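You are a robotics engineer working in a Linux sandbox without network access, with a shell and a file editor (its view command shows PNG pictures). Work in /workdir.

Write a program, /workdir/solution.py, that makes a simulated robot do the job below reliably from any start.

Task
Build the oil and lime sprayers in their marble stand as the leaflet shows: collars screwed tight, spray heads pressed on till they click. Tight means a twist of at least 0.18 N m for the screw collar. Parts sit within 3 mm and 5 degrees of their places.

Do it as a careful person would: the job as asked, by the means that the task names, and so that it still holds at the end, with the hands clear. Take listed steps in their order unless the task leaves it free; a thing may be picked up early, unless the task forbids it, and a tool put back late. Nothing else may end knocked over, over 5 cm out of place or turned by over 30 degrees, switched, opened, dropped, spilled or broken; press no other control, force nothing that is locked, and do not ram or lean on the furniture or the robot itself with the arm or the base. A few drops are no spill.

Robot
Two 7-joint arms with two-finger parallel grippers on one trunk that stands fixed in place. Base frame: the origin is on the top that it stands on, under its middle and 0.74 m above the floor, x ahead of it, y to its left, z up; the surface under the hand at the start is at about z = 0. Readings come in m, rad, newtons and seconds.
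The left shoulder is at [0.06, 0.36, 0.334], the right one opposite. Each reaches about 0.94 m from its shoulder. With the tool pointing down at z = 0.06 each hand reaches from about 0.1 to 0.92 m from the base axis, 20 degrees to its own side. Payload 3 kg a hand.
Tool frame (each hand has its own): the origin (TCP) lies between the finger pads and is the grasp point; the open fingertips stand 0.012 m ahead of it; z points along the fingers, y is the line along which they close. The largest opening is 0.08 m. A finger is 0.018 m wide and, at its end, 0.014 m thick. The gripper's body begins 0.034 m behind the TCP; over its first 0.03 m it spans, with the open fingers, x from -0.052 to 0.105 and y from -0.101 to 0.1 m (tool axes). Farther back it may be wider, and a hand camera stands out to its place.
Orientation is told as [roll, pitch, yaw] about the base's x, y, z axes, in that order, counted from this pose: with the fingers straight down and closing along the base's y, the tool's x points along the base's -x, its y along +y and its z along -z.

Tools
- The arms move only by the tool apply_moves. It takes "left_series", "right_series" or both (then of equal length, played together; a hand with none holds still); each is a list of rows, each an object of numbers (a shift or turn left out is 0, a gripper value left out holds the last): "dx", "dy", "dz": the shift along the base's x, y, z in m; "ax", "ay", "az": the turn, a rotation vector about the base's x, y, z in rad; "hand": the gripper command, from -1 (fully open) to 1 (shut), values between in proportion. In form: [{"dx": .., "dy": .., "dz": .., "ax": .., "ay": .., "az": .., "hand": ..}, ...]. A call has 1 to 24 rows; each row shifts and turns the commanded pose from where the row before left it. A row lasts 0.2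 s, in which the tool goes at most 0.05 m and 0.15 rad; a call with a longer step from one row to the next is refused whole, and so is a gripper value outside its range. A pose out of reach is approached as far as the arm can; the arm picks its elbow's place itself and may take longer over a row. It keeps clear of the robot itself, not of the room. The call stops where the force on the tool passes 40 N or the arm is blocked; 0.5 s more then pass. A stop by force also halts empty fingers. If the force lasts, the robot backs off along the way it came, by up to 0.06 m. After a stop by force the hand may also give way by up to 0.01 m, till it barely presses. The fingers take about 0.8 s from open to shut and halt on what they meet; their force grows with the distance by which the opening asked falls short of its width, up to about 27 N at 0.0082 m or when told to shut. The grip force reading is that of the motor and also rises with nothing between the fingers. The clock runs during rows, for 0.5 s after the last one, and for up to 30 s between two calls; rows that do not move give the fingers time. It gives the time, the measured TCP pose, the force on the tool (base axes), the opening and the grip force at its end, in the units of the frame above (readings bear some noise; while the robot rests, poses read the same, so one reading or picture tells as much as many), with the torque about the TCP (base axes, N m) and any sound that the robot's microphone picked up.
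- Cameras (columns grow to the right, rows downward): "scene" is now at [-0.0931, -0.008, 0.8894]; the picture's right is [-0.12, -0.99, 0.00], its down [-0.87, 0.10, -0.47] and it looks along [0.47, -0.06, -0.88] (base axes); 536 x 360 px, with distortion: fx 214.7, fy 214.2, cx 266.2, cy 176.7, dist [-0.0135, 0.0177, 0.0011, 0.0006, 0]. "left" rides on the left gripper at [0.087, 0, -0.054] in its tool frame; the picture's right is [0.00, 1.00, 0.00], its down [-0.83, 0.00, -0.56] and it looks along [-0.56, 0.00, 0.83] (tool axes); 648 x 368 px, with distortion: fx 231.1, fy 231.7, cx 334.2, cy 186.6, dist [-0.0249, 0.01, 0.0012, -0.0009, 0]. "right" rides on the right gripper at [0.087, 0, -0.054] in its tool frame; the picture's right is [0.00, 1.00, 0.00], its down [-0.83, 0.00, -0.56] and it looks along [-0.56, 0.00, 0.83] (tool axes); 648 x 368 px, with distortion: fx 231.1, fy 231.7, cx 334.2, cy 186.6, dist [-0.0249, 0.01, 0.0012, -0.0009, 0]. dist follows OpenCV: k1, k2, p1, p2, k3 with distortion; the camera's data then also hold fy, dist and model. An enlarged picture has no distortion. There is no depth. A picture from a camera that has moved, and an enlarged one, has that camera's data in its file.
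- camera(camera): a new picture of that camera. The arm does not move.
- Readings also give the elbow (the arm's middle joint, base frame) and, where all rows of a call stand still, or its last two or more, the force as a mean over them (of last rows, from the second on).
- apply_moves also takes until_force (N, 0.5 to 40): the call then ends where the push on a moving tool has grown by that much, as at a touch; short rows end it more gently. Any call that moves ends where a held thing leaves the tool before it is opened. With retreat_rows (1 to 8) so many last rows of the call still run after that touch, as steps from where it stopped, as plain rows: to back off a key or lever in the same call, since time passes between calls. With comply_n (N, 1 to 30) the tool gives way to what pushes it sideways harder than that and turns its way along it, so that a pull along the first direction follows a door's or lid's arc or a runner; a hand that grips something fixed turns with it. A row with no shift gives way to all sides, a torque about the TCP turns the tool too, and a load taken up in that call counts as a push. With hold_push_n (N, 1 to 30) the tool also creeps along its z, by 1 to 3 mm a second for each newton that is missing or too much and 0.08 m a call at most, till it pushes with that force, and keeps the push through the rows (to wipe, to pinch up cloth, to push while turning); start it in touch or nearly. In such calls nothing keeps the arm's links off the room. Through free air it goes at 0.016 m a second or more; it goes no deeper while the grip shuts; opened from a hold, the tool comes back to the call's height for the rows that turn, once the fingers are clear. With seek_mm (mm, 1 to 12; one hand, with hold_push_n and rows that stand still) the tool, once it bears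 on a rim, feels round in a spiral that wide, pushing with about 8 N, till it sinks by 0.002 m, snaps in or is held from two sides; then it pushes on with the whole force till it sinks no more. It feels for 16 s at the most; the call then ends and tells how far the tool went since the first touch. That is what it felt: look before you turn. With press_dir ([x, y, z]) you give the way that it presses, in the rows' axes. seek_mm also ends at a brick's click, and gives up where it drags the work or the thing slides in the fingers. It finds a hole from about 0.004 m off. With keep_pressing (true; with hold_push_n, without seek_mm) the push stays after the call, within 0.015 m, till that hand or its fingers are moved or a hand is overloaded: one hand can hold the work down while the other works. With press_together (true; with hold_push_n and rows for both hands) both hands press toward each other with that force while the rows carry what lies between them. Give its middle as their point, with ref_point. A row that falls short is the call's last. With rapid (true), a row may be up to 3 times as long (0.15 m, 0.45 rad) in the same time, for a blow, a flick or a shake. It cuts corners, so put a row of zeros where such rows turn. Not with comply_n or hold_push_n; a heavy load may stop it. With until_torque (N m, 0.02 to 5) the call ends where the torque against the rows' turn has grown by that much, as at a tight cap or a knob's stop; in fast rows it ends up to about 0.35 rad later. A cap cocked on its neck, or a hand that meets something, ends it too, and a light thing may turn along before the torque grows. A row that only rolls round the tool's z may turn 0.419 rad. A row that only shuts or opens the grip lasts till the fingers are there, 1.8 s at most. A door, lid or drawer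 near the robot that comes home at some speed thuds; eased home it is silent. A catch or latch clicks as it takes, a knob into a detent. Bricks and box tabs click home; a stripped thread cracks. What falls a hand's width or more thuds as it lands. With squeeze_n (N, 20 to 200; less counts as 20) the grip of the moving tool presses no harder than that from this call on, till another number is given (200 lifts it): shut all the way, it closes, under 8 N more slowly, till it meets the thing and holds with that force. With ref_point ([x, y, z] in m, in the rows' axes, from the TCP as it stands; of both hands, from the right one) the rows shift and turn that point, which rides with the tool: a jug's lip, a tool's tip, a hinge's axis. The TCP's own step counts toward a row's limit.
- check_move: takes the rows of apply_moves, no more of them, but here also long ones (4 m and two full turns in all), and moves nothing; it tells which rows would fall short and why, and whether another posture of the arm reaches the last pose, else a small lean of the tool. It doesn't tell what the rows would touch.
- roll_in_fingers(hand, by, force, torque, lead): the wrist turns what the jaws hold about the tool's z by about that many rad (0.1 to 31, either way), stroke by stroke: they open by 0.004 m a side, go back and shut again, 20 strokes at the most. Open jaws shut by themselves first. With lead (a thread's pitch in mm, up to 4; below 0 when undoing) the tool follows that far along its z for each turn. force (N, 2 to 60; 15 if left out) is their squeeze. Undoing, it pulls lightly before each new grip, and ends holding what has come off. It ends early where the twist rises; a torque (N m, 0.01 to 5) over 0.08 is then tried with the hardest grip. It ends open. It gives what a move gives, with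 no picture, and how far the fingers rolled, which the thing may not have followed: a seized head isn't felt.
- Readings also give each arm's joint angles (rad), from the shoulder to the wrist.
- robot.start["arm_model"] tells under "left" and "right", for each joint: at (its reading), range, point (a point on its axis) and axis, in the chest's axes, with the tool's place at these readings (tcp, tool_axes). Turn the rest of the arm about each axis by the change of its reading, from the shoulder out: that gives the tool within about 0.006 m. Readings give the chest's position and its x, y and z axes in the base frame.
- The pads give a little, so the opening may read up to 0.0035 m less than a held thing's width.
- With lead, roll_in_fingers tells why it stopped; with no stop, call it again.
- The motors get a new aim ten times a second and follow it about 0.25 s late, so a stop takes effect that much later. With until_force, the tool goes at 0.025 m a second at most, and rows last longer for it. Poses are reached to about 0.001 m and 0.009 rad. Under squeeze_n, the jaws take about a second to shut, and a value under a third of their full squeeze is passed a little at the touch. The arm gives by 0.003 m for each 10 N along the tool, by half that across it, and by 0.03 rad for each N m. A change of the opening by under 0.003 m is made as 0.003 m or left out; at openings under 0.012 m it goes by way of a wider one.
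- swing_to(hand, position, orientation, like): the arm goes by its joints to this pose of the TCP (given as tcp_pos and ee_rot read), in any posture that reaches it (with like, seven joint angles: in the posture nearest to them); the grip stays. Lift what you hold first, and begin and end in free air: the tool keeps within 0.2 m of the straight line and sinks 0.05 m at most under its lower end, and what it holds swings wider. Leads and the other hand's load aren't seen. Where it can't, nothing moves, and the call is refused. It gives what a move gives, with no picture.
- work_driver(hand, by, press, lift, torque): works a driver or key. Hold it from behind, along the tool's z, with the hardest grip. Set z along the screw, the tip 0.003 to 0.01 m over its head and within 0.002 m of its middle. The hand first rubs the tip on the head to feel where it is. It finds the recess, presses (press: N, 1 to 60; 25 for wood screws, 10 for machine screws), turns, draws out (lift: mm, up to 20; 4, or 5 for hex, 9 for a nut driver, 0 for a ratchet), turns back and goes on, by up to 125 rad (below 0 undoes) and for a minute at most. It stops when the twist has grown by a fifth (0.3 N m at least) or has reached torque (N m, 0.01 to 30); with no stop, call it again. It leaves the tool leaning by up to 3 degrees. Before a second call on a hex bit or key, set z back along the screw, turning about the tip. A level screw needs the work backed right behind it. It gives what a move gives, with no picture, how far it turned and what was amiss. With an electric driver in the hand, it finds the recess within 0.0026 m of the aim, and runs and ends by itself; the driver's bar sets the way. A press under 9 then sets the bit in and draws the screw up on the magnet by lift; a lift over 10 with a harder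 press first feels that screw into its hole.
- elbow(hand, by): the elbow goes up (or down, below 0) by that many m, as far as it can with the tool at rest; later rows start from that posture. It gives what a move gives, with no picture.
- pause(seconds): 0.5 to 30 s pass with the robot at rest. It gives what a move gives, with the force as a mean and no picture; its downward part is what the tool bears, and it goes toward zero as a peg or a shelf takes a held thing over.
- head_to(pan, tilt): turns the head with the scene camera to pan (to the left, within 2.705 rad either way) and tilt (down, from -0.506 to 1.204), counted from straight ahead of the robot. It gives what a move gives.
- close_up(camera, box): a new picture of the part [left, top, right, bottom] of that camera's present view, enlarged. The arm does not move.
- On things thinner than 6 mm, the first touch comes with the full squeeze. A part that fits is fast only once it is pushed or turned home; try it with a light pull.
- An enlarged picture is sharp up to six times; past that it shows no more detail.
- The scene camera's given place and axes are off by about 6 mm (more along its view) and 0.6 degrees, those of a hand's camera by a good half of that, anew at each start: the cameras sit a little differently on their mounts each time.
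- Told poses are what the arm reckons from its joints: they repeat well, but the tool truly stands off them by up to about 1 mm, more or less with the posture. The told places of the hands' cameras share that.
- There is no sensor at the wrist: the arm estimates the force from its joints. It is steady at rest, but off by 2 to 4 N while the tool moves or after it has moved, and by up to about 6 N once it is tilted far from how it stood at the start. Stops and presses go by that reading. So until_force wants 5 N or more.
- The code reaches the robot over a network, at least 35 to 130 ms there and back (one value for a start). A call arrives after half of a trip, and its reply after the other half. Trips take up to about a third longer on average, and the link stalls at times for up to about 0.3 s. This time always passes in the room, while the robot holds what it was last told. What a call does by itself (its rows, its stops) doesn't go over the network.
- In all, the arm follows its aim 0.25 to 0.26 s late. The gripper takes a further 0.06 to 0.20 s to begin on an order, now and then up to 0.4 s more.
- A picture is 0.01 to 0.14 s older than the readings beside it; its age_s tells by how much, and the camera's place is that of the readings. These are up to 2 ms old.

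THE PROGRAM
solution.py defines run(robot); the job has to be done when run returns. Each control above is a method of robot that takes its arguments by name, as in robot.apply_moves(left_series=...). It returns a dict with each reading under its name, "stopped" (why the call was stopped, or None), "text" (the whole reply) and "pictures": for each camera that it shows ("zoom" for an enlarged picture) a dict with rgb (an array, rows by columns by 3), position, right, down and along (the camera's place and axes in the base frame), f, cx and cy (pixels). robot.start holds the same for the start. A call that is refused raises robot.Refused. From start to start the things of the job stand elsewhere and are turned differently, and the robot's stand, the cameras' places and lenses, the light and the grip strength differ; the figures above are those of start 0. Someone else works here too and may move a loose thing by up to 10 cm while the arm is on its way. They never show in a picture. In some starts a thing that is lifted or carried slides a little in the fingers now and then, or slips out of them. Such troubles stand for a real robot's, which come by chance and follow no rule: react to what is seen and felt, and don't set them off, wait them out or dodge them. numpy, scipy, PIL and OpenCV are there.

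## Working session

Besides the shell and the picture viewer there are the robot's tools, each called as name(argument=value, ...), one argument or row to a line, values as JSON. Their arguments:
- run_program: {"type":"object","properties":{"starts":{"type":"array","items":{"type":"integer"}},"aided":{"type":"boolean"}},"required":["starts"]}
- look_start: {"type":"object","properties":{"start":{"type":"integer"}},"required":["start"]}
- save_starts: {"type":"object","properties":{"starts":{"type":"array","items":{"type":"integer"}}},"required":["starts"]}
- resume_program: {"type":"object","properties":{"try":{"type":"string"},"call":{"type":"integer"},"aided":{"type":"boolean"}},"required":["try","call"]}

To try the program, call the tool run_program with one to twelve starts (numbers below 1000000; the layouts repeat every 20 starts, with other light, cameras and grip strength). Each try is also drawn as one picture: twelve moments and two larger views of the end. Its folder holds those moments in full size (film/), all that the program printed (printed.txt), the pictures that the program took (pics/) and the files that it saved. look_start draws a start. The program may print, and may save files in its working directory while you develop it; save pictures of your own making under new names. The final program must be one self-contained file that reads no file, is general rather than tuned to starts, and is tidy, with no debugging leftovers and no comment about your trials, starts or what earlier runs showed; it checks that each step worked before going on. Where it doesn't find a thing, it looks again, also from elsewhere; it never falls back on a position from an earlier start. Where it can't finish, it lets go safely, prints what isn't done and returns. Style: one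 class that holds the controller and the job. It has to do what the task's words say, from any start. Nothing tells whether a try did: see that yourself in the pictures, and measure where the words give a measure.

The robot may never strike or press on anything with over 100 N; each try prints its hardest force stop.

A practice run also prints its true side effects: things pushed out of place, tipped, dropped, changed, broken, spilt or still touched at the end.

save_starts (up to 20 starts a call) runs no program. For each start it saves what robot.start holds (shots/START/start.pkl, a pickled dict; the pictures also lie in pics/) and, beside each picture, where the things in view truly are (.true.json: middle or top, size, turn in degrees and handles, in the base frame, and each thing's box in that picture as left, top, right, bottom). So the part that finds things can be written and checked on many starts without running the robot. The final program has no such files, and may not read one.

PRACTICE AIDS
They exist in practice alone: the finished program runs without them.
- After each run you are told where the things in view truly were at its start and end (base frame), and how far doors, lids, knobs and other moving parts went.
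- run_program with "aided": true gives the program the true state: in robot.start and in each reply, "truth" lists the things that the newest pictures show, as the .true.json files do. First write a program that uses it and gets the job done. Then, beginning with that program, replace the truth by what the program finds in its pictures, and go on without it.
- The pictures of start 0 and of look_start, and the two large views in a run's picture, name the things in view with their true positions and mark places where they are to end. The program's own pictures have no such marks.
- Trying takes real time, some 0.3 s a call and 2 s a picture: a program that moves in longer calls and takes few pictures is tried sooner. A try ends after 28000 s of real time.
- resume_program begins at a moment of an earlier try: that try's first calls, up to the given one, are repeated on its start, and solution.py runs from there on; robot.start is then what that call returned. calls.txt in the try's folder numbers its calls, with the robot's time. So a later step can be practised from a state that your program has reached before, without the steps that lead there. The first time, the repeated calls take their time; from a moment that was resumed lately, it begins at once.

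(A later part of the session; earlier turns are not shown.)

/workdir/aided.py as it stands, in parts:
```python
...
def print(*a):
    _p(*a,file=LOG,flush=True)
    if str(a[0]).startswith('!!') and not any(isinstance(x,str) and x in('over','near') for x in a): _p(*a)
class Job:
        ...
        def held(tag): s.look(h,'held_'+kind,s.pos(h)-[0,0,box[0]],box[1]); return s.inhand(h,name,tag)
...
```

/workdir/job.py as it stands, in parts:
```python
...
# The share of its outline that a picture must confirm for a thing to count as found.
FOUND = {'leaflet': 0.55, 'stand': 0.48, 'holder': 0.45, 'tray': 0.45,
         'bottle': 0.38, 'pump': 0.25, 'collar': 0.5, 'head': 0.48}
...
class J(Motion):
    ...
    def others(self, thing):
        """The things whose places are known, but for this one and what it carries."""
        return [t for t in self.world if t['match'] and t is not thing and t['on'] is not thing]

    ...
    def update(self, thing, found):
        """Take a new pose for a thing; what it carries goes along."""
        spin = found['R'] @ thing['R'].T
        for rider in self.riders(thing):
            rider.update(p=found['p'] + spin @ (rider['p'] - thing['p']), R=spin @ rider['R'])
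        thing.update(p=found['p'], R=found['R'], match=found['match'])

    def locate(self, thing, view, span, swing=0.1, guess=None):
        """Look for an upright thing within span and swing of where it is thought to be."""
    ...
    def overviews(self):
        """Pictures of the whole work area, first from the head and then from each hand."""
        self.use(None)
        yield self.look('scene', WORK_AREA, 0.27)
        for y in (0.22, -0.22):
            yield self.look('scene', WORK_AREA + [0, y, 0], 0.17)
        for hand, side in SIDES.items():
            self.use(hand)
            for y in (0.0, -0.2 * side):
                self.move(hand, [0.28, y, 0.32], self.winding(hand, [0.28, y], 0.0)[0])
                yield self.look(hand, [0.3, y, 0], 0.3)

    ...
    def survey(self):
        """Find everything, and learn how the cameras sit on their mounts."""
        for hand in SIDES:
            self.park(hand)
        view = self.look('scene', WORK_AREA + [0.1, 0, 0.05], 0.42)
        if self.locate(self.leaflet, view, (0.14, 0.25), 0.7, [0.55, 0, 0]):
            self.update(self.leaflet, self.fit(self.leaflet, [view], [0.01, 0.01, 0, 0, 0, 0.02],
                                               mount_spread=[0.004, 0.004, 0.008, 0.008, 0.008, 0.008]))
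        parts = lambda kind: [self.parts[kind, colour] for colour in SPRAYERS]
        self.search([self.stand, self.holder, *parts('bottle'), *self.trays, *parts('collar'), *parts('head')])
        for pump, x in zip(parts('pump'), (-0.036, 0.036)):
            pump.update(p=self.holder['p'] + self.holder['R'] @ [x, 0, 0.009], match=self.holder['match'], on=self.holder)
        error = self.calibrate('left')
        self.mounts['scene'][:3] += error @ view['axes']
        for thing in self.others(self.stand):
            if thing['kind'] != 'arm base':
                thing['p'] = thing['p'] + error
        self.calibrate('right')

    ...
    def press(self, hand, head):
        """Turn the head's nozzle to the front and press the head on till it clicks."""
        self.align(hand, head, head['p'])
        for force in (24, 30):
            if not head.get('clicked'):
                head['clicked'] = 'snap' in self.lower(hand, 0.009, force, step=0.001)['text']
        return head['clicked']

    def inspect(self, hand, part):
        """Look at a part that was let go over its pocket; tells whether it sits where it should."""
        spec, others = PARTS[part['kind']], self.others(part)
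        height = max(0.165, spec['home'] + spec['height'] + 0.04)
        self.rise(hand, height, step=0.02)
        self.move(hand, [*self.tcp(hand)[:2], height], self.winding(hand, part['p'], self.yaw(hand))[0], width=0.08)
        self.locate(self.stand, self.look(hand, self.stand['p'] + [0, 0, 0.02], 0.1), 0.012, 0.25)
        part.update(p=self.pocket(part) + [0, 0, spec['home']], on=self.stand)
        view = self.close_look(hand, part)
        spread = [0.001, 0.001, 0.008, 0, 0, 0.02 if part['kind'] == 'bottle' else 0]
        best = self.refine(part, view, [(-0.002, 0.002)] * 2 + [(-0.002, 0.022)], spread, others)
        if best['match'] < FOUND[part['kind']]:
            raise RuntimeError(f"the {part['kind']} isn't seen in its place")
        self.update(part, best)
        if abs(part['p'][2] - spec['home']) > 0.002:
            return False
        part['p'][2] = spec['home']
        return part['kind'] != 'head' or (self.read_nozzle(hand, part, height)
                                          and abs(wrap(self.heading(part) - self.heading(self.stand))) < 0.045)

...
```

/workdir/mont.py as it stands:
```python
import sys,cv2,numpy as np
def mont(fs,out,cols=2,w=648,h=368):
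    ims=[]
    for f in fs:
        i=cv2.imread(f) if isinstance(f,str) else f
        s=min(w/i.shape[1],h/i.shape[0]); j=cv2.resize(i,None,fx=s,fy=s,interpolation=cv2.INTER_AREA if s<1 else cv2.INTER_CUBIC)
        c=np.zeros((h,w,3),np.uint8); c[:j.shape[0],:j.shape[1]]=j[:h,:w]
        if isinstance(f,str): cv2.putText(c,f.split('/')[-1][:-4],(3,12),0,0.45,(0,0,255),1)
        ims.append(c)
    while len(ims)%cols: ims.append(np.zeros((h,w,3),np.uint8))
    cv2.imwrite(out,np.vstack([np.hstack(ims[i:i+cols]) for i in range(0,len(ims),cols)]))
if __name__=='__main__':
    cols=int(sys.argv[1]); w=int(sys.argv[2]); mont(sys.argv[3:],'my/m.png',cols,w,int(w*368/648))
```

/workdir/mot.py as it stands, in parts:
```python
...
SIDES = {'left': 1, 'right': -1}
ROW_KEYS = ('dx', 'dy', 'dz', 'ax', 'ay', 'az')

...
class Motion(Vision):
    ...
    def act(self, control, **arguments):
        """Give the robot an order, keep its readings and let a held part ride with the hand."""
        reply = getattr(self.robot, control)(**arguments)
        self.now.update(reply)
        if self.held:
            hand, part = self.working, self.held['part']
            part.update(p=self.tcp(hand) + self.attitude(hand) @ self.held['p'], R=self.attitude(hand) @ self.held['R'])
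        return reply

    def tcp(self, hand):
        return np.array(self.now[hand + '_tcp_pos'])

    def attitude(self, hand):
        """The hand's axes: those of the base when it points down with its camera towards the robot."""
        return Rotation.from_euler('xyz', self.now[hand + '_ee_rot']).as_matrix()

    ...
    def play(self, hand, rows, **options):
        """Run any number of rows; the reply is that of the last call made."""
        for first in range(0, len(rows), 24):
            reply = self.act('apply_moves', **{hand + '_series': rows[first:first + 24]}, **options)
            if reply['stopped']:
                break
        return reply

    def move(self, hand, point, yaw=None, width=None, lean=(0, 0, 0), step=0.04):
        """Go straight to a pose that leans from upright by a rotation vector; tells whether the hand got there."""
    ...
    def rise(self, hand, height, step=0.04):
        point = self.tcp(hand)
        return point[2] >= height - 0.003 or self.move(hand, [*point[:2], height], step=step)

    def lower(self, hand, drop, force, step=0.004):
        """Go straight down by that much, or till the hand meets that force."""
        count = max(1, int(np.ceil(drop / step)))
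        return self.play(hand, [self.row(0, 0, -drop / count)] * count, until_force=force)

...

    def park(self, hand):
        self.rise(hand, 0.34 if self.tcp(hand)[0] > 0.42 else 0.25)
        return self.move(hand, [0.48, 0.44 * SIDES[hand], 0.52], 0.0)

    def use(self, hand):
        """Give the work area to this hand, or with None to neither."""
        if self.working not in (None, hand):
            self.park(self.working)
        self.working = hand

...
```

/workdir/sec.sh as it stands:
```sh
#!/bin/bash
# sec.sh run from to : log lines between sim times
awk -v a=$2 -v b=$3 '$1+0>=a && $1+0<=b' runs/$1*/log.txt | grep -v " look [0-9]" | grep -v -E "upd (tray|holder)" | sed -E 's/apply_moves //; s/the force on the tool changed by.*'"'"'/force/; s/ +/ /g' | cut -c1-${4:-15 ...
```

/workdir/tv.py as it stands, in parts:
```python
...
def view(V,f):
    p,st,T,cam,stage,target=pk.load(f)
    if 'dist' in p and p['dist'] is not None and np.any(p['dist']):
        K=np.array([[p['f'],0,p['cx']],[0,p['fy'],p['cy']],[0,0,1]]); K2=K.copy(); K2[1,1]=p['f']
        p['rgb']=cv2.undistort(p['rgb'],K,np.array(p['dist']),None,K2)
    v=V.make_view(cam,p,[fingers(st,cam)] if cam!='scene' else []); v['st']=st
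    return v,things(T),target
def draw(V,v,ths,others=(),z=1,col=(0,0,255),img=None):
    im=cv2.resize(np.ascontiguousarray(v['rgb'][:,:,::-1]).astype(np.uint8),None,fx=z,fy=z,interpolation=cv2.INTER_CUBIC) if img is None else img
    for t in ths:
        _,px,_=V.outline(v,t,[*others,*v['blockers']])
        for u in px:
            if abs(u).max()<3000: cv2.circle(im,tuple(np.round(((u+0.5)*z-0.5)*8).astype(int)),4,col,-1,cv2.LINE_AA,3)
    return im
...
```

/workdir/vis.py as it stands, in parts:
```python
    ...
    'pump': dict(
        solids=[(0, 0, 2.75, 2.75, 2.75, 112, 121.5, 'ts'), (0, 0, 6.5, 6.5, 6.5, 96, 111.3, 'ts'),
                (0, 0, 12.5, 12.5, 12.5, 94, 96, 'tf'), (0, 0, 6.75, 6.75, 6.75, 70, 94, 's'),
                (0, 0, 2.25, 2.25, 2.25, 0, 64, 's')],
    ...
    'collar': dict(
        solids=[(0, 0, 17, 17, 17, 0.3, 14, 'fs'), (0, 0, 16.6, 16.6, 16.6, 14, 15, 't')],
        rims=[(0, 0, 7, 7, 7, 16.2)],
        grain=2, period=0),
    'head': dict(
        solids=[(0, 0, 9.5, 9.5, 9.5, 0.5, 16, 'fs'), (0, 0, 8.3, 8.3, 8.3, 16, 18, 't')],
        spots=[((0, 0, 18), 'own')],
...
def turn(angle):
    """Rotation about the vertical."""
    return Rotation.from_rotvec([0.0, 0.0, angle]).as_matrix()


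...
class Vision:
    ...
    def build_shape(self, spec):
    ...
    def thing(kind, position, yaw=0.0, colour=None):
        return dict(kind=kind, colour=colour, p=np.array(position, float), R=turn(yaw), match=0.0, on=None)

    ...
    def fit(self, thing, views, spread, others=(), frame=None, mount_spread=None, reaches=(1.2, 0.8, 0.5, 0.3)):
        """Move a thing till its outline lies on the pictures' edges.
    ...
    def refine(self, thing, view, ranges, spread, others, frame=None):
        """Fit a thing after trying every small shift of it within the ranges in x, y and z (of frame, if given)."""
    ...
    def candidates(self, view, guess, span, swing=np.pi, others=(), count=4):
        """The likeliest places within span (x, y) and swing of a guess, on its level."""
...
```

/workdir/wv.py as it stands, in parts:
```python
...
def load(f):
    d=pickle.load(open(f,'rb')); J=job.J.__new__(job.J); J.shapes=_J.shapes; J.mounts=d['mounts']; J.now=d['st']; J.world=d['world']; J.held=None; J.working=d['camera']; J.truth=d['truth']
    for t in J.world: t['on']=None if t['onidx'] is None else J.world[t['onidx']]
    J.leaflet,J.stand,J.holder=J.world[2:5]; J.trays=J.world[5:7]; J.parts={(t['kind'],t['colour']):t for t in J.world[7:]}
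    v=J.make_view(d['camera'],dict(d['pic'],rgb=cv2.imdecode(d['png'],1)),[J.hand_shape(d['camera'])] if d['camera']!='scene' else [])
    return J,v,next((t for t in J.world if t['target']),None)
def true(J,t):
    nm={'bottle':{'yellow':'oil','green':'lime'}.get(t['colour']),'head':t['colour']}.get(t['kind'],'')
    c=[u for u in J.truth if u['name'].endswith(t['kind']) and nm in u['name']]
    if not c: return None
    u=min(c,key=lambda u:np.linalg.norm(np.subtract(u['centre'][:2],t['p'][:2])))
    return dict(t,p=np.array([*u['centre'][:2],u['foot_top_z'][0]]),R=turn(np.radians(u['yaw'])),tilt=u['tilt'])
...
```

```bash
cd /workdir && ./sec.sh 023_start46 0 330 170
```

```text
 7.7 NOT LOCATED leaflet/- at [0. 0. 0.] -90deg m0.00 ((0.14, 0.25), 0.7, [0.55, 0, 0])
 7.7 upd stand/- at [338.7 119.4 0. ] -14deg m0.62 ERR [-6.3 9.4 0. ] -0.2
 7.7 upd bottle/y at [356.8 326.5 4. ] 4deg m0.40 ERR [-8.2 6.5 -0. ] 4.0
 7.7 upd bottle/g at [357.7 238.1 4. ] 1deg m0.49 ERR [-7.3 8.1 0. ] 0.6
 7.7 upd collar/y at [ 274.8 -100.7 4. ] 0deg m0.78 ERR [-6.2 13.3 0. ] 
 7.7 upd collar/g at [ 276.5 -179. 4. ] 0deg m0.75 ERR [-6.5 15. 0. ] 
 7.7 upd head/y at [271. 243.2 4. ] 0deg m0.59 ERR [-6. 8.2 0. ] 90.0
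 7.7 upd head/g at [271.1 322.1 4. ] 0deg m0.61 ERR [-5.9 7.1 0. ] 90.0
 7.7 search None 
 34.8 upd stand/- at [345. 109.2 0. ] -14deg m0.77 ERR [-0. -0.8 0. ] -0.4
 34.8 calibrate [ 6.3 -10.2 0. ] mount [ 4.3 1. -1.8] [ 0.2 0. -0.2]
 59.1 upd stand/- at [345. 110. 0.] -14deg m0.79 ERR [-0. 0. 0.] -0.4
 59.1 calibrate [-0. 0.8 0. ] mount [2.5 4.3 2.4] [-0.2 -0.1 -0.4]
 59.1 survey None 
 59.1 ==== bottle yellow
 59.1 plan right 1.64 0.00
 63.5 upd bottle/y at [364.9 320.2 4. ] 0deg m0.53 ERR [-0.1 0.2 -0. ] 0.2
 63.5 NOT LOCATED bottle/g at [364. 227.9 4. ] 1deg m0.49 ERR [-1. -2.1 0. ] 0.6 (0.11, 3.141592653589793)
 63.5 upd head/y at [276.8 235.2 4. ] 0deg m0.75 ERR [-0.2 0.2 0. ] 90.0
 63.5 upd head/g at [277. 315.2 4. ] 0deg m0.73 ERR [0. 0.2 0. ] 90.0
 63.5 look_round True 
 63.5 plan right 0.00 0.00
 69.4 upd bottle/y at [365. 320. 4.] 0deg m0.79 ERR [-0. 0. -0.] 0.1
 75.2 grasp held [ 0.4 -0.6 -75.7] w 43.7
 78.2 check_grip True bottle/y at [366.3 319.5 169.8] 0deg m0.63 ERR [ 1.3 -0.5 -1.2] 0.0 held [ 1. -0.2 -76.8] w 43.7
 81.0 upd stand/- at [345.4 109.9 0. ] -14deg m0.78 ERR [ 0.4 -0.1 0. ] -0.3
 81.0 check_grip True bottle/y at [309.5 118.8 169.1] -15deg m0.69 ERR [ 0.5 -0.2 -0.9] -0.6 held [ 1. -0.5 -76.5] w 43.7
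 81.0 carry True 
 87.3 msg ['stopped in row 7 (right hand): force] F [ 1. 0.1 -1.7]
 87.3 insert True foot [310.2 119.2 7.7]
 91.6 upd stand/- at [345. 110. 0.] -14deg m0.82 ERR [0. 0. 0.] -0.4
 91.6 upd bottle/y at [309.7 119.3 8.5] -14deg m0.75 ERR [-0.3 -0.7 0.5] -0.4
 91.6 inspect True bottle/y at [309.7 119.3 8. ] -14deg m0.75 ERR [-0.3 -0.7 0. ] -0.4
 91.6 ==== bottle green
 91.6 plan right 3.15 3.14
 100.6 upd bottle/g at [365. 230. 4.] 1deg m0.78 ERR [ 0. -0. 0.] 0.5
 100.6 upd stand/- at [344.9 110. 0. ] -14deg m0.72 ERR [-0.1 0. 0. ] -0.5
 100.6 upd head/y at [277.1 235.2 4. ] 0deg m0.68 ERR [0.1 0.2 0. ] 90.0
 100.6 upd head/g at [277.3 315.3 4. ] 0deg m0.72 ERR [0.3 0.3 0. ] 90.0
 100.6 look_round True 
 100.6 plan right 3.15 3.14
 103.4 upd bottle/g at [365.1 230. 4. ] -0deg m0.80 ERR [0.1 0. 0. ] -0.0
 112.2 grasp held [ -0.3 -0.2 -75.6] w 43.7
 115.2 check_grip True bottle/g at [365.1 229.9 170.7] -0deg m0.66 ERR [ 0.1 -0.1 -0.3] -0.0 held [ -0.4 -0.3 -75.8] w 43.7
 117.8 upd stand/- at [344.9 110.1 0. ] -14deg m0.85 ERR [-0.1 0.1 0. ] -0.4
 117.8 check_grip True bottle/g at [381.7 100.9 169.3] -14deg m0.61 ERR [-0.3 -0.1 -0.7] -0.2 held [ -0. 0.1 -75.9] w 43.7
 117.8 carry True 
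 126.2 msg ['stopped in row 7 (right hand): force] F [ 0.8 -0.4 -1.8]
 126.2 insert True foot [381.3 100.8 8.1]
 130.4 upd stand/- at [344.8 110. 0. ] -14deg m0.81 ERR [-0.2 0. 0. ] -0.4
 130.4 upd bottle/g at [381.4 100.8 7.6] -15deg m0.76 ERR [ 0.4 -0.2 -0.4] 0.2
 130.4 inspect True bottle/g at [381.4 100.8 8. ] -15deg m0.76 ERR [ 0.4 -0.2 0. ] 0.2
 130.4 ==== pump yellow
 130.4 plan right 0.00 0.00
 138.6 upd collar/y at [ 281.5 -114.5 4. ] 0deg m0.88 ERR [ 0.5 -0.5 0. ] 
 138.6 upd collar/g at [ 283.1 -194.2 4. ] 0deg m0.73 ERR [ 0.1 -0.2 0. ] 
 138.6 look_round True 
 138.6 plan right -0.01 0.00
 141.5 upd pump/y at [ 371.1 -116.1 13. ] -0deg m0.56 ERR [ 0.1 -0.1 0. ] 
 148.9 grasp held [ 0.3 -0.2 -110.4] w 11.7
 151.7 check_grip True pump/y at [ 371.4 -115. 170.1] -1deg m0.64 ERR [ 0.4 -0. 0.1] held [ 0.2 0.2 -110.1] w 11.7
 155.1 upd stand/- at [345.3 109.8 0. ] -14deg m0.80 ERR [ 0.3 -0.2 0. ] -0.4
 155.1 check_grip True pump/y at [308.8 119.3 170.2] -14deg m0.54 ERR [-0.2 0.3 0.2] held [ 0.5 0.1 -110. ] w 11.7
 155.1 carry True 
 165.6 msg ['stopped in row 21 (right hand): force] F [ 1.1 -0.2 1.5]
 165.6 insert True foot [309.9 119.5 18.5]
 170.0 upd stand/- at [345.4 109.9 0. ] -14deg m0.79 ERR [ 0.4 -0.1 0. ] -0.4
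 170.0 upd pump/y at [310.6 119.4 17.3] -14deg m0.59 ERR [ 0.6 0.4 -0.7] 
 170.0 inspect True pump/y at [310.6 119.4 18. ] -14deg m0.59 ERR [0.6 0.4 0. ] 
 170.0 ==== pump green
 170.0 plan right 3.13 3.14
 179.0 upd collar/y at [ 281.7 -114.6 4. ] 0deg m0.69 ERR [ 0.7 -0.6 0. ] 
 179.0 upd collar/g at [ 283.4 -194.3 4. ] 0deg m0.69 ERR [ 0.4 -0.3 0. ] 
 179.0 look_round True 
 179.0 plan right 3.13 3.14
 181.9 upd pump/g at [ 372.5 -188.1 13. ] -0deg m0.61 ERR [-0.5 -0.1 0. ] 
 188.5 grasp held [ 0.6 0.1 -109.5] w 11.7
 191.3 check_grip True pump/g at [ 372.4 -189.6 171. ] -0deg m0.56 ERR [-0.6 -0.6 0. ] TILT 1 held [ 0.6 0.7 -109.2] w 11.7
 194.9 upd stand/- at [345.1 110.1 0. ] -14deg m0.78 ERR [0.1 0.1 0. ] -0.4
 194.9 check_grip True pump/g at [377.9 100.9 169.3] -14deg m0.48 ERR [-2.1 0.9 -1.7] held [ 2.1 0.5 -110.9] w 11.7
 194.9 carry True 
 202.3 msg ['stopped in row 21 (right hand): force] F [ 0.7 -0.4 2.8]
 202.3 insert True foot [380.5 101.4 16.8]
 206.2 upd stand/- at [344.9 110.2 0. ] -14deg m0.80 ERR [-0.1 0.2 0. ] -0.4
 206.2 upd pump/g at [380.2 101.3 16.8] -14deg m0.65 ERR [-1.8 0.3 -1.2] 
 206.2 inspect True pump/g at [380.2 101.3 18. ] -14deg m0.65 ERR [-1.8 0.3 0. ] 
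 206.2 ==== collar yellow
 214.3 plan left -0.61 0.00
 219.2 upd collar/y at [ 280.9 -115.2 4. ] 0deg m0.74 ERR [-0.1 -1.2 0. ] 
 219.2 upd collar/g at [ 282.5 -195.2 4. ] 0deg m0.70 ERR [-0.5 -1.2 0. ] 
 219.2 look_round True 
 219.2 plan left -0.61 0.00
 222.8 upd collar/y at [ 281.2 -115.4 4. ] 0deg m0.73 ERR [ 0.2 -1.4 0. ] 
 227.2 grasp held [ -0.5 0.4 -13.9] w 32.9
 230.2 check_grip True collar/y at [ 280.8 -115.7 170.9] 0deg m0.77 ERR [-0.2 -0.7 -0.1] held [ -0.4 -0.1 -13.9] w 32.9
 233.2 upd stand/- at [345.3 109.2 0. ] -14deg m0.77 ERR [ 0.3 -0.8 0. ] -0.5
 233.2 check_grip True collar/y at [308.4 119.3 171.1] 20deg m0.68 ERR [ 0.4 -0.7 0.1] held [ -0.4 -0.1 -13.5] w 32.9
 233.2 carry True 
 237.7 upd pump/y at [310. 119.3 18. ] -14deg m0.55 ERR [ 0. 0.3 -0. ] 
 244.4 msg ['stopped in row 8 (left hand): force] F [1.3 0.7 0.4]
 244.4 insert True foot [310.4 119.1 110.3]
 324.5 msg roll_in_fingers ['fingers rolled: 18.535', 'strokes: 8', 'stopped: the twist at the wrist rose to the torque asked for'] F [ 0.9 -0.7 0.4]
 324.5 screw True foot [309.4 120.1 100. ]
 328.4 upd stand/- at [344.9 109.2 0. ] -16deg m0.87 ERR [-0.1 -0.8 0. ] 0.2
 328.4 upd collar/y at [306.8 118.9 99.2] -129deg m0.75 ERR [-2.2 -1.1 -1.8] 
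 328.4 inspect True collar/y at [306.8 118.9 101. ] -129deg m0.75 ERR [-2.2 -1.1 0. ] 
 328.4 ==== collar green
 328.4 plan left -0.52 -3.14
```

```bash
cd /workdir && python3 wv.py 3 640 023_start43 42 45 46 48 68 69 && grep -h -i snap runs/023*/log.txt | cut -c1-260
```

```text
 491.9  msg apply_moves ['the right tool went since the first touch: [0.0, -0.001, -0.0088]', 'heard: snap', 'stopped in row 3 (right hand): it sank and bears again, or is held from two'] F [-0.5  0.8  2.1]
 532.8  msg apply_moves ['heard: snap'] F [-2.1  3.7 21.9]
 604.8  msg apply_moves ['heard: snap'] F [-3.6 -2.1 20.8]
 527.2  msg apply_moves ['heard: snap'] F [-1.4 -6.4 24.6]
 582.0  msg apply_moves ['heard: snap'] F [-1.8 -3.6 19.8]
```

View /workdir/my/m.png

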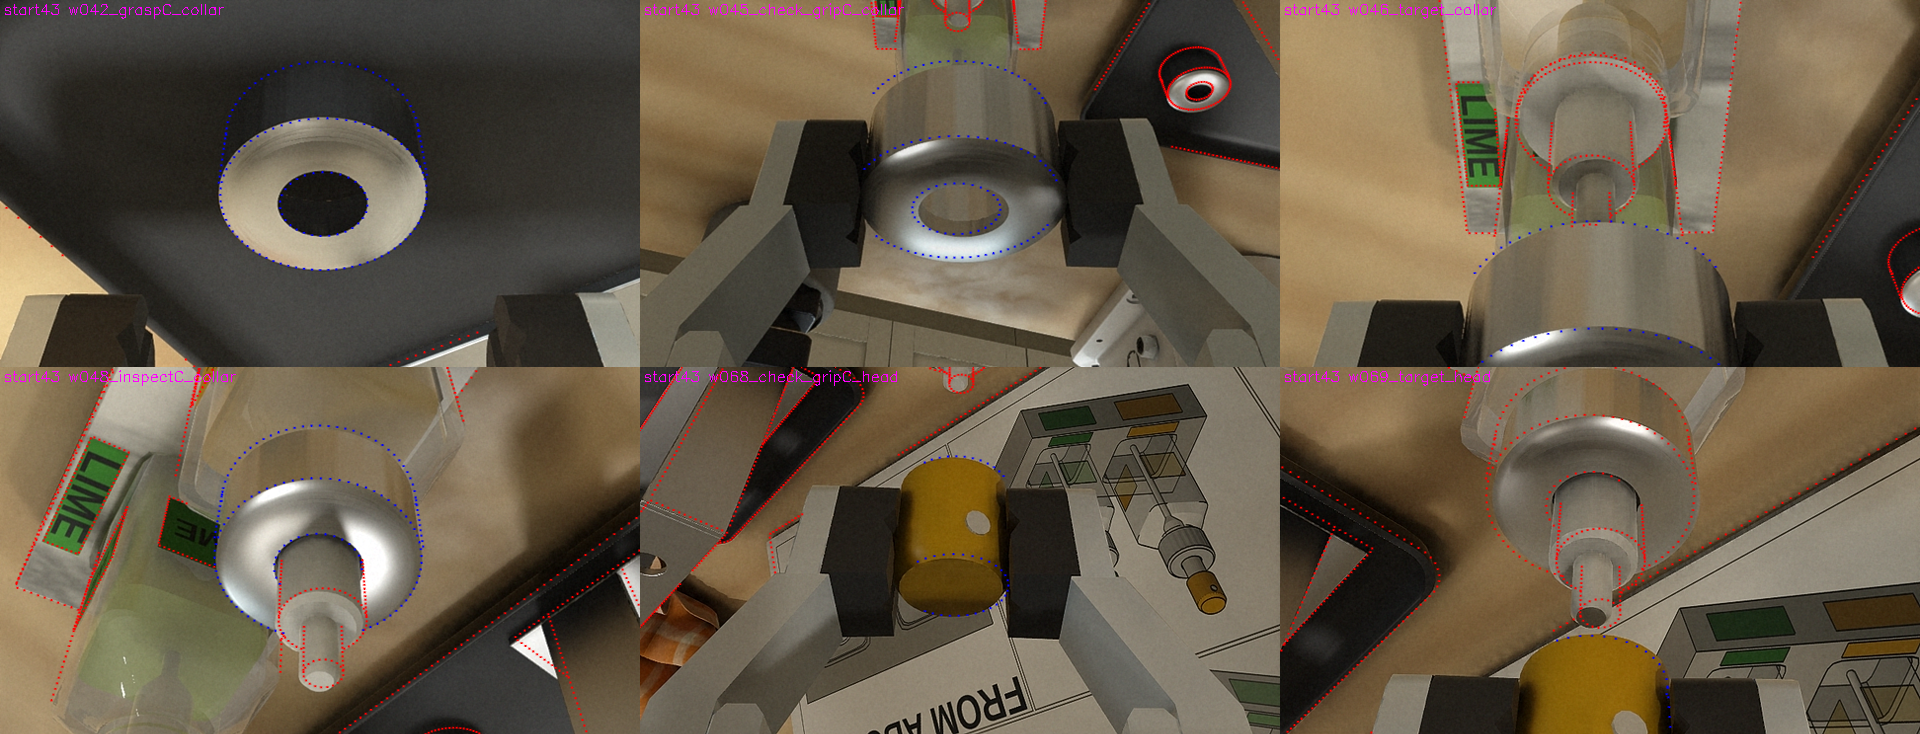

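```bash
cd /workdir && cat > t14.py <<'EOF'
"""coordinate descent on dims"""
from wv import *
import copy
kind=sys.argv[1]
def spec(kind,d):
    s=copy.deepcopy(SHAPES[kind])
    c=lambda r,a,b,e:(0,0,r,r,r,a,b,e)
    if kind=='collar':
        s['solids']=[c(d[0],d[1],d[2],'fs'),c(d[3],d[2],d[4],'t')]; s['rims']=[(0,0,d[5],d[5],d[5],d[6])]
    if kind=='head':
        s['solids']=[c(d[0],d[1],d[2],'fs'),c(d[3],d[2],d[4],'t')]
    if kind=='pump':
        s['solids']=[c(d[0],112,d[1],'ts'),c(d[2],96,d[3],'ts'),c(d[4],d[5],d[6],'tf')]+s['solids'][3:]
    return s
d={'collar':[17,.3,14,16.6,15,7,16.2],'head':[9.5,.5,16,8.3,18],'pump':[2.75,121.5,6.5,111.3,12.5,94,96]}[kind]
data=[]
for f in sorted(glob.glob('runs/02[23]*/w*.pkl')):
    n=f.split('/')[-1][5:-4]
    if n in('graspC_'+kind,'inspectC_'+kind,'check_gripC_'+kind) or (n.startswith('target') and (kind=='pump' or (kind=='collar' and n=='target_head'))):
        J,v,t=load(f)
        if n.startswith('target'): t=J.parts[kind,t['colour']]
        tr=true(J,t)
        if tr is None: continue
        z=0.004 if 'check' in n else 0
        if not z: tr['p'][2]=t['p'][2]
        tr['R']=t['R']
        b=J.refine(tr,v,[(-.002,.002)]*2+[(-z/2,z/2)],[.002,.002,z,0,0,0],J.others(t))
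        data.append((n,J,v,t,tr,b,z))
if len(data)>48: data=data[::2]
def score(d,verbose=False):
    sh=J.build_shape(spec(kind,d)); res={}
    for n,K,v,t,tr,b,z in data:
        K.shapes=dict(K.shapes,**{kind:sh}); c=K.fit(b,[v],[.002,.002,z,0,0,0],K.others(t),reaches=(.4,.3))
        e=(c['p']-tr['p'])@K.attitude(v['camera'])*1e3
        res.setdefault(n,[]).append([c['match']*10,*e])
    if verbose:
        for n in res: print(n,len(res[n]),np.mean(res[n],0),np.std(res[n],0))
    return np.mean([np.mean(r,0)[0] for r in res.values()])
best=score(d,1); print(best)
for step in (.4,.2,.1):
    for i in range(len(d)):
        for sg in(1,-1):
            while True:
                e=list(d); e[i]=round(e[i]+sg*step,2); s=score(e)
                if s>best+.002: d,best=e,s
                else: break
    print(step,d,best,flush=True)
score(d,1)
EOF
(timeout 560 python3 t14.py collar > my/c.txt 2>&1 &) ; timeout 560 python3 t14.py pump; cat my/c.txt
```

```text
graspC_pump 6 [ 6.4  0.6 -0.1 -0. ] [0.5 0.9 0.6 0. ]
check_gripC_pump 10 [ 5.8  0.1 -0.1  0.6] [0.4 1.  0.9 0.5]
target_collar 5 [ 6.2  1.2  1.  -0. ] [0.4 0.8 0.5 0. ]
target_head 3 [ 6.1  0.2 -0.4  0. ] [0.4 0.6 2.  0. ]
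inspectC_pump 4 [5.9 0.  0.5 0. ] [0.1 0.6 0.8 0. ]
6.086591716287073
0.4 [2.75, 121.5, 6.5, 110.9, 12.5, 94, 96] 6.198604492356069
0.2 [2.75, 121.3, 6.5, 110.9, 12.5, 93.8, 96] 6.262313350751094
0.1 [2.85, 121.2, 6.6, 110.9, 12.4, 93.7, 95.9] 6.504063392769953
graspC_pump 6 [ 7.   0.7 -0.1 -0. ] [0.8 0.9 0.6 0. ]
check_gripC_pump 10 [ 5.9 -0.2 -0.1  0.9] [0.5 0.9 0.9 0.4]
target_collar 5 [ 6.7  1.3  1.  -0. ] [0.5 0.8 0.5 0. ]
target_head 3 [ 6.4  0.6 -0.4  0. ] [0.8 0.6 1.9 0. ]
inspectC_pump 4 [6.5 0.2 0.5 0. ] [0.1 0.6 0.8 0. ]
graspC_collar 9 [ 7.5  0.5 -0.4 -0. ] [0.1 0.7 0.7 0. ]
check_gripC_collar 18 [ 7.   0.5 -0.2  0. ] [0.4 0.7 0.6 0.3]
inspectC_collar 9 [6.4 0.2 0.6 0. ] [0.4 0.6 0.5 0. ]
target_head 6 [ 6.6 -0.1 -0.3  0. ] [0.5 0.7 1.3 0. ]
6.871944457644382
0.4 [16.6, 0.7, 14.4, 16.6, 15, 7, 16.2] 7.989307242493794
0.2 [16.6, 0.7, 14.4, 16.6, 15, 7.2, 16.2] 8.03372566627768
0.1 [16.6, 0.5, 14.4, 16.6, 15, 7.1, 16.1] 8.086535097481567
graspC_collar 9 [ 8.5  0.5 -0.4 -0. ] [0.4 0.7 0.7 0. ]
check_gripC_collar 18 [ 8.  -0.4 -0.2  0.6] [0.5 0.7 0.6 0.3]
inspectC_collar 9 [8.  0.  0.6 0. ] [0.4 0.6 0.5 0. ]
target_head 6 [ 7.9 -0.2 -0.3  0. ] [0.3 0.8 1.3 0. ]
```

```bash
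cd /workdir && timeout 560 python3 t14.py head
```

```text
graspC_head 11 [ 7.4 -0.2 -0.2  0. ] [0.2 0.7 1.1 0. ]
check_gripC_head 12 [ 7.5 -1.3 -0.5  0.9] [0.3 0.5 1.5 0.6]
inspectC_head 11 [7.7 0.2 0.  0. ] [0.2 0.8 1.3 0. ]
7.518315692914812
0.4 [9.5, -0.7, 16, 8.3, 18] 8.183169384266229
0.2 [9.5, -0.5, 16, 8.1, 18] 8.511647752782435
0.1 [9.5, -0.3, 16, 8.1, 18] 8.539323387701849
graspC_head 11 [ 8.2  0.1 -0.2  0. ] [0.3 0.7 1.1 0. ]
check_gripC_head 12 [ 8.9  0.3 -0.5  0.2] [0.5 0.5 1.3 0.5]
inspectC_head 11 [ 8.5  0.5 -0.   0. ] [0.2 0.8 1.3 0. ]
```

```bash
cd /workdir && python3 - <<'EOF'
import re
def sub(f,a,b):
    s=open(f).read(); assert s.count(a)==1,(f,a,s.count(a)); open(f,'w').write(s.replace(a,b))
sub('vis.py',"""        solids=[(0, 0, 2.75, 2.75, 2.75, 112, 121.5, 'ts'), (0, 0, 6.5, 6.5, 6.5, 96, 111.3, 'ts'),
                (0, 0, 12.5, 12.5, 12.5, 94, 96, 'tf'), (0, 0, 6.75, 6.75, 6.75, 70, 94, 's'),""",
"""        solids=[(0, 0, 2.85, 2.85, 2.85, 112, 121.3, 'ts'), (0, 0, 6.6, 6.6, 6.6, 96, 111, 'ts'),
                (0, 0, 12.4, 12.4, 12.4, 93.8, 96, 'tf'), (0, 0, 6.75, 6.75, 6.75, 70, 93.8, 's'),""")
sub('vis.py',"""        solids=[(0, 0, 17, 17, 17, 0.3, 14, 'fs'), (0, 0, 16.6, 16.6, 16.6, 14, 15, 't')],
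        rims=[(0, 0, 7, 7, 7, 16.2)],""","""        solids=[(0, 0, 16.6, 16.6, 16.6, 0.4, 15, 'tfs')],
        rims=[(0, 0, 7.1, 7.1, 7.1, 16.1)],""")
sub('vis.py',"(0, 0, 9.5, 9.5, 9.5, 0.5, 16, 'fs'), (0, 0, 8.3, 8.3, 8.3, 16, 18, 't')","(0, 0, 9.5, 9.5, 9.5, -0.2, 16, 'fs'), (0, 0, 8.1, 8.1, 8.1, 16, 18, 't')")
# snap + posture
sub('mot.py',"""R=self.attitude(hand) @ self.held['R'])
        return reply""","""R=self.attitude(hand) @ self.held['R'])
            part['clicked'] |= 'heard: snap' in reply['text']
        return reply""")
sub('vis.py',"R=turn(yaw), match=0.0, on=None)","R=turn(yaw), match=0.0, on=None, clicked=False)")
sub('mot.py',"""    def park(self, hand):
        self.rise(hand, 0.34 if self.tcp(hand)[0] > 0.42 else 0.25)
        return self.move(hand, [0.48, 0.44 * SIDES[hand], 0.52], 0.0)
""","""    def elbow_out(self, hand):
        \"\"\"How far turning the hand has wrung the upper arm from its plain posture.\"\"\"
        return abs(self.now[hand + '_joint angles'][2])

    def park(self, hand):
        \"\"\"Take the hand up and aside, and give the arm its plain posture.\"\"\"
        side = SIDES[hand]
        place = [0.48, 0.44 * side, 0.52]
        self.rise(hand, 0.34 if self.tcp(hand)[0] > 0.42 else 0.25)
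        self.move(hand, place, 0.0)
        if self.elbow_out(hand) > 0.3:
            self.act('swing_to', hand=hand, position=place, orientation=[0, 0, 0], like=PLAIN_POSTURE)
""")
sub('mot.py',"ROW_KEYS = (","PLAIN_POSTURE = [-0.19, -0.4, 0.0, 2.0, 0.0, 1.54, -0.19]\nROW_KEYS = (")
sub('job.py',"""            self.use(hand)
            reaches = functools""","""            self.use(hand)
            if self.elbow_out(hand) > 1.0:
                self.park(hand)
            reaches = functools""")
sub('job.py',"""        for force in (24, 30):
            if not head.get('clicked'):
                head['clicked'] = 'snap' in self.lower(hand, 0.009, force, step=0.001)['text']
        return""","""        for force in (22, 26, 30):
            if not head['clicked']:
                self.play(hand, [{}] * 10, hold_push_n=force)
        return""")
sub('job.py',"if abs(part['p'][2] - spec['home']) > 0.002:","if part['p'][2] > spec['home'] + 0.002:")
EOF
cat t1.py | head -40; cat tv.py
```

```text
from tv import *
V=Vision(); ims=[]
ALL=RUNS+sorted(glob.glob('runs/02[01]_*'))
for d in [d for d in ALL if d.split('start')[1] in sys.argv[2:] or sys.argv[2]=='half' and ALL.index(d)%2==int(sys.argv[1])]:
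    v,T,_=view(V,d+'/v001_scene0.pkl'); W=[]; line=d[9:]; t0=time.time()
    TT=pk.load(sorted(glob.glob(d+'/v0*.pkl'))[-1])[2]; L=TT.get('sprayer leaflet')
    T.update({k:x for k,x in things(TT).items() if x['kind'] in('tray','holder')})
    if L: T['L']=V.thing('leaflet',[*L['centre'][:2],0],np.radians(L['yaw']))
    for kind,col,z in(('leaflet',None,0),('stand',None,0),('holder',None,.004),('bottle','yellow',.004),('bottle','green',.004),('tray',None,0),('tray',None,0),('collar',None,.004),('collar',None,.004),('head','yellow',.004),('head','green',.004)):
        if kind=='leaflet':
            if os.path.exists(d+'/v002_sceneW.pkl'):
                w=view(V,d+'/v002_sceneW.pkl')[0]; c=V.candidates(w,V.thing(kind,[0.55,0,0],-np.pi/2),(0.12,0.2),0.4,count=6)
            elif L: W.append(dict(T['L'],p=T['L']['p']+[0.008,0,0])); continue
            else: line+=' NOLEAF'; continue
        else:
            w=v; c=V.candidates(v,V.thing(kind,[0.31,0,z],0,col),(0.2,0.42),others=W,count=6)
        c=sorted([V.fit(t,[w],[.004,.004,0,0,0,.05 if V.shapes[kind]['period'] else 0],W) for t in c],key=lambda t:-t['match'])
        tr=[t for t in T.values() if t['kind']==kind and t['colour']==col]
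        ok=[any(np.linalg.norm(t['p']-u['p'])<0.03 and (not V.shapes[kind]['period'] or abs(wrap(V.heading(t)-V.heading(u),V.shapes[kind]['period']))<0.15) for u in tr) for t in c]
        good=[t['match'] for t,o in zip(c,ok) if o]; bad=[t['match'] for t,o in zip(c,ok) if not o]
        line+=' %s %.0f/%.0f%s'%(kind[:3],100*max(good+[0]),100*max(bad+[0]),'' if ok and ok[0] else '!'); W+=c[:1]
    print(line,'%.0fs'%(time.time()-t0),flush=True); ims.append(draw(V,v,W,W,z=1.5))
mont(ims[:6],'my/m%s.png'%sys.argv[1],2,804,536)
import glob,sys,time,re,os,pickle,numpy as np,cv2
import vis,pk
from vis import *
from mont import mont
from lib0 import Rof
np.set_printoptions(precision=2,suppress=True,linewidth=170)
def kind_of(n):
    for k in('stand','bottle','holder','pump','collar','head','tray'):
        if k in n: return k,('yellow' if 'oil' in n or 'yellow' in n else 'green' if 'lime' in n or 'green' in n else None)
    return None,None
def true_thing(n,t):
    k,c=kind_of(n)
    return Vision.thing(k,[*t['centre'][:2],t['foot_top_z'][0]],np.radians(t['yaw']),c) if k and 'leaflet' not in n else None
def things(T): return {n:x for n,t in T.items() if (x:=true_thing(n,t))}
def fingers(st,h):
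    w=st[h+'_gripper_width']*500; so=[]
    for s in(-1,1): so+=[(0,s*(w+7),11,8,1,-8,13,''),(0,s*(w+17),12,13,1,-45,-8,'')]
    return dict(kind='hand',p=np.array(st[h+'_tcp_pos']),R=Rof(st[h+'_ee_rot']),faces=Vision.faces(so))
def view(V,f):
    p,st,T,cam,stage,target=pk.load(f)
    if 'dist' in p and p['dist'] is not None and np.any(p['dist']):
        K=np.array([[p['f'],0,p['cx']],[0,p['fy'],p['cy']],[0,0,1]]); K2=K.copy(); K2[1,1]=p['f']
        p['rgb']=cv2.undistort(p['rgb'],K,np.array(p['dist']),None,K2)
    v=V.make_view(cam,p,[fingers(st,cam)] if cam!='scene' else []); v['st']=st
    return v,things(T),target
def draw(V,v,ths,others=(),z=1,col=(0,0,255),img=None):
    im=cv2.resize(np.ascontiguousarray(v['rgb'][:,:,::-1]).astype(np.uint8),None,fx=z,fy=z,interpolation=cv2.INTER_CUBIC) if img is None else img
    for t in ths:
        _,px,_=V.outline(v,t,[*others,*v['blockers']])
        for u in px:
            if abs(u).max()<3000: cv2.circle(im,tuple(np.round(((u+0.5)*z-0.5)*8).astype(int)),4,col,-1,cv2.LINE_AA,3)
    return im
RUNS=sorted([d for d in glob.glob('runs/01[3489]_*') if os.path.exists(d+'/v001_scene0.pkl')],key=lambda d:int(d.split('start')[1]))
```

```bash
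cd /workdir && cat > t15.py <<'EOF'
from wv import *
import tv,pk
V=job.J(types.SimpleNamespace(start={}))
items=[]
for f in sorted(glob.glob('runs/02[01]*/v002_sceneW.pkl')):
    v=tv.view(V,f)[0]; T=pk.load(f)[2]; items.append((f,v,T.get('sprayer leaflet')))
for f in sorted(glob.glob('runs/02[23]*/w001_*.pkl')):
    J,v,t=load(f); items.append((f,v,next((u for u in J.truth if 'leaflet' in u['name']),None)))
ims=[]
for f,v,L in items:
    g=V.thing('leaflet',[0.55,0,0],-np.pi/2)
    c=V.candidates(v,g,np.array((0.14,0.25)),0.7,[],6)
    c=[V.fit(t,[v],[.004,.004,0,0,0,.05]) for t in c]
    c2=[V.fit(t,[v],[.01,.01,.01,0.02,0.02,.05]) for t in c]
    e=lambda t:(t['p'][:2]-L['centre'][:2])*1e3 if L else None
    b=max(c,key=lambda t:t['match']); b2=max(c2,key=lambda t:t['match'])
    print(f[5:17],['%.2f'%t['match'] for t in c],e(b),['%.2f'%t['match'] for t in c2],e(b2),b2['p'][2]*1e3,L and L['size'])
    ims.append(draw(V,v,[b],z=1))
mont(ims[-6:],'my/m.png',3,536,360)
EOF
python3 t15.py
```

```text
020_start22/ ['0.70', '0.44', '0.36', '0.38', '0.41', '0.40'] None ['0.85', '0.56', '0.42', '0.48', '0.53', '0.46'] None 0.6394256722828451 None
021_start24/ ['0.74', '0.42', '0.41', '0.40', '0.35', '0.24'] None ['0.92', '0.57', '0.41', '0.53', '0.46', '0.33'] None -1.6875125042215047 None
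021_start26/ ['0.83', '0.40', '0.40', '0.56', '0.34', '0.27'] None ['0.90', '0.52', '0.57', '0.57', '0.35', '0.30'] None 12.626620026926034 None
021_start30/ ['0.70', '0.35', '0.44', '0.32', '0.45', '0.37'] None ['0.88', '0.61', '0.55', '0.49', '0.49', '0.52'] None 1.925575627796512 None
021_start32/ ['0.81', '0.34', '0.46', '0.37', '0.44', '0.41'] None ['0.94', '0.66', '0.56', '0.93', '0.52', '0.48'] None 2.334767096674888 None
021_start39/ ['0.82', '0.38', '0.37', '0.33', '0.32', '0.32'] None ['0.94', '0.50', '0.39', '0.85', '0.32', '0.33'] None 8.379396211011555 None
022_start21/ ['0.64', '0.62', '0.43', '0.40', '0.29', '0.31'] None ['0.90', '0.90', '0.57', '0.44', '0.43', '0.54'] None -6.545939243382929 None
023_start42/ ['0.66', '0.39', '0.33', '0.36', '0.41', '0.35'] None ['0.87', '0.46', '0.40', '0.53', '0.43', '0.49'] None -0.8724630583800703 None
023_start43/ ['0.66', '0.38', '0.36', '0.32', '0.30', '0.40'] None ['0.93', '0.72', '0.56', '0.53', '0.45', '0.41'] None -7.028684309495391 None
023_start45/ ['0.62', '0.46', '0.35', '0.34', '0.26', '0.33'] None ['0.85', '0.55', '0.51', '0.45', '0.44', '0.78'] None -3.279406552838983 None
023_start46/ ['0.52', '0.39', '0.46', '0.34', '0.30', '0.42'] None ['0.91', '0.91', '0.46', '0.35', '0.32', '0.42'] None -12.847499217876669 None
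```

```bash
cd /workdir && python3 - <<'EOF'
def sub(f,a,b):
    s=open(f).read(); assert s.count(a)==1,(f,a,s.count(a)); open(f,'w').write(s.replace(a,b))
sub('job.py',"""        if self.locate(self.leaflet, view, (0.14, 0.25), 0.7, [0.55, 0, 0]):
            self.update(self.leaflet, self.fit(self.leaflet, [view], [0.01, 0.01, 0, 0, 0, 0.02],
                                               mount_spread=[0.004, 0.004, 0.008, 0.008, 0.008, 0.008]))
""","""        self.locate(self.leaflet, view, (0.14, 0.25), 0.7, [0.55, 0, 0])
""")
sub('job.py',"'leaflet': 0.55","'leaflet': 0.45")
EOF
cat > sub.py <<'EOF'
def sub(f,a,b):
    s=open(f).read(); assert s.count(a)==1,(f,a,s.count(a)); open(f,'w').write(s.replace(a,b))
EOF
grep -n roll_in runs/023_start46/calls.txt | head; sed -n '/roll_in/,+4p' runs/023_start46/calls.txt | cut -c1-160 | head -20
cat > solution.py <<'EOF'
import numpy as np
def run(robot):
    def yaws():
        T=robot.close_up(camera='scene',box=[160,120,380,260])['truth']
        return [(u['name'][:6],round(u['yaw'],1),u['foot_top_z'][0]) for u in T if any(k in u['name'] for k in('collar','stand','oil s')) and u['centre'][1]>0]
    def show(t,r): print(t,'yaw %.3f'%r['left_ee_rot'][2],'q7',r['left_joint angles'][6],'Tz',r['left_ft_torque'][2],'w',r['left_gripper_width'],r['stopped'],yaws())
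    show('start',robot.pause(seconds=0.5))
    robot.apply_moves(left_series=[dict(az=0.3)]*3+[{}])
    show('open',robot.pause(seconds=0.5))
    robot.apply_moves(left_series=[dict(hand=1)]); show('shut',robot.apply_moves(left_series=[{}]*3))
    for i in range(7): show('tighten',robot.apply_moves(left_series=[dict(az=-0.015),{},{},{}]))
    for i in range(16): show('undo',robot.apply_moves(left_series=[dict(az=0.015 if i<12 else 0.05),{},{},{}]))
EOF
```

```text
179:179 324.5 s roll_in_fingers
215:215 431.4 s roll_in_fingers
216:216 458.8 s roll_in_fingers
179 324.5 s roll_in_fingers
180 325.5 s apply_moves
181 327.4 s apply_moves
182 328.4 s apply_moves
183 328.5 s close_up
215 431.4 s roll_in_fingers
216 458.8 s roll_in_fingers
217 459.9 s apply_moves
218 461.7 s apply_moves
219 462.7 s apply_moves
```

resume_program(
  try="023_start46",
  call=179,
  aided=true,
)

```text
start 46: the program ran to its end; ended at 367 s after 54 calls; force stops 0; side effects: spray collar oil is still touched; picture: runs/026_start46/film.png
truly, at the start (base frame, m): marble stand middle [0.345, 0.11, 0.015], turned -14.0 degrees; oil sprayer bottle middle [0.365, 0.32, 0.056], turned -90.0 degrees; spray pump middle [0.371, -0.116, 0.074], turned -89.0 degrees; lime juice bottle middle [0.365, 0.23, 0.056], turned -90.0 degrees; spray pump middle [0.373, -0.188, 0.074], turned -89.0 degrees; screw collar middle [0.281, -0.114, 0.012], turned -89.0 degrees; yellow spray head middle [0.277, 0.235, 0.013], turned -90.0 degrees; screw collar middle [0.283, -0.194, 0.012], turned -89.0 degrees; green spray head middle [0.277, 0.315, 0.013], turned -90.0 degrees; sprayer leaflet middle [0.563, 0.118, 0.133], turned -86.0 degrees; pump holder middle [0.372, -0.152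, 0.056], turned -89.0 degrees; black tray middle [0.327, -0.153, 0.007], turned -89.0 degrees; grey tray middle [0.325, 0.275, 0.007], turned -90.0 degrees; orange napkin middle [0.464, -0.375, 0.019], its own corners [[0.526, -0.34, 0.018], [0.559, -0.461, 0.021], [0.444, -0.495, 0.001], [0.387, -0.27, 0.001]], 38% lying open
truly, at the end (base frame, m): marble stand middle [0.345, 0.11, 0.015], turned -16.0 degrees; lime juice bottle middle [0.381, 0.1, 0.06], turned -105.0 degrees; spray pump middle [0.381, 0.1, 0.079], turned -103.0 degrees; yellow spray head middle [0.277, 0.235, 0.013], turned -90.0 degrees; screw collar middle [0.283, -0.194, 0.012], turned -89.0 degrees; green spray head middle [0.277, 0.315, 0.013], turned -90.0 degrees; grey tray middle [0.325, 0.275, 0.007], turned -90.0 degrees; sprayer leaflet middle [0.563, 0.118, 0.133], turned -86.0 degrees; pump holder middle [0.372, -0.152, 0.056], turned -89.0 degrees; black tray middle [0.327, -0.153, 0.007], turned -89.0 degrees
.46 w 0.0329 None [('marble', -16.0, 0.0), ('oil sp', -108.0, 0.008), ('screw ', -89.0, 0.101)]
tighten yaw -2.018 q7 -1.286 Tz 0.48 w 0.0331 None [('marble', -16.0, 0.0), ('oil sp', -108.0, 0.008), ('screw ', -90.0, 0.101)]
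tighten yaw -2.033 q7 -1.3 Tz 0.44 w 0.0331 None [('marble', -16.0, 0.0), ('oil sp', -108.0, 0.008), ('screw ', -90.0, 0.101)]
tighten yaw -2.047 q7 -1.312 Tz 0.56 w 0.0331 None [('marble', -16.0, 0.0), ('oil sp', -108.0, 0.008), ('screw ', -90.0, 0.101)]
undo yaw -2.045 q7 -1.316 Tz 0.1 w 0.0331 None [('marble', -16.0, 0.0), ('oil sp', -108.0, 0.008), ('screw ', -90.0, 0.101)]
undo yaw -2.037 q7 -1.307 Tz 0.02 w 0.0331 None [('marble', -16.0, 0.0), ('oil sp', -107.0, 0.008), ('screw ', -90.0, 0.101)]
undo yaw -2.021 q7 -1.29 Tz 0.05 w 0.0331 None [('marble', -16.0, 0.0), ('oil sp', -106.0, 0.008), ('screw ', -89.0, 0.101)]
undo yaw -2.002 q7 -1.272 Tz 0.04 w 0.0331 None [('marble', -16.0, 0.0), ('oil sp', -105.0, 0.008), ('screw ', -88.0, 0.101)]
undo yaw -1.990 q7 -1.26 Tz -0.01 w 0.0331 None [('marble', -16.0, 0.0), ('oil sp', -105.0, 0.008), ('screw ', -87.0, 0.101)]
undo yaw -1.974 q7 -1.244 Tz 0.1 w 0.0331 None [('marble', -16.0, 0.0), ('oil sp', -104.0, 0.008), ('screw ', -86.0, 0.101)]
undo yaw -1.962 q7 -1.232 Tz -0.32 w 0.0331 None [('marble', -16.0, 0.0), ('oil sp', -104.0, 0.008), ('screw ', -86.0, 0.101)]
undo yaw -1.949 q7 -1.22 Tz -0.23 w 0.0331 None [('marble', -16.0, 0.0), ('oil sp', -104.0, 0.008), ('screw ', -85.0, 0.101)]
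undo yaw -1.937 q7 -1.208 Tz -0.07 w 0.0331 None [('marble', -16.0, 0.0), ('oil sp', -104.0, 0.008), ('screw ', -85.0, 0.101)]
undo yaw -1.918 q7 -1.206 Tz -0.18 w 0.0329 None [('marble', -16.0, 0.0), ('oil sp', -104.0, 0.008), ('screw ', -85.0, 0.101)]
undo yaw -1.906 q7 -1.18 Tz -0.12 w 0.0329 None [('marble', -16.0, 0.0), ('oil sp', -104.0, 0.008), ('screw ', -85.0, 0.101)]
undo yaw -1.888 q7 -1.161 Tz -0.16 w 0.0329 None [('marble', -16.0, 0.0), ('oil sp', -104.0, 0.008), ('screw ', -84.0, 0.101)]
undo yaw -1.834 q7 -1.107 Tz 0.08 w 0.0327 None [('marble', -16.0, 0.0), ('oil sp', -104.0, 0.008), ('screw ', -84.0, 0.101)]
undo yaw -1.782 q7 -1.054 Tz 0.02 w 0.0324 None [('marble', -16.0, 0.0), ('oil sp', -104.0, 0.008), ('screw ', -84.0, 0.101)]
undo yaw -1.745 q7 -1.016 Tz -0.21 w 0.0322 None [('marble', -16.0, 0.0), ('oil sp', -104.0, 0.008), ('screw ', -84.0, 0.101)]
undo yaw -1.693 q7 -0.972 Tz -0.12 w 0.0322 None [('marble', -16.0, 0.0), ('oil sp', -103.0, 0.008), ('screw ', -82.0, 0.101)]
```

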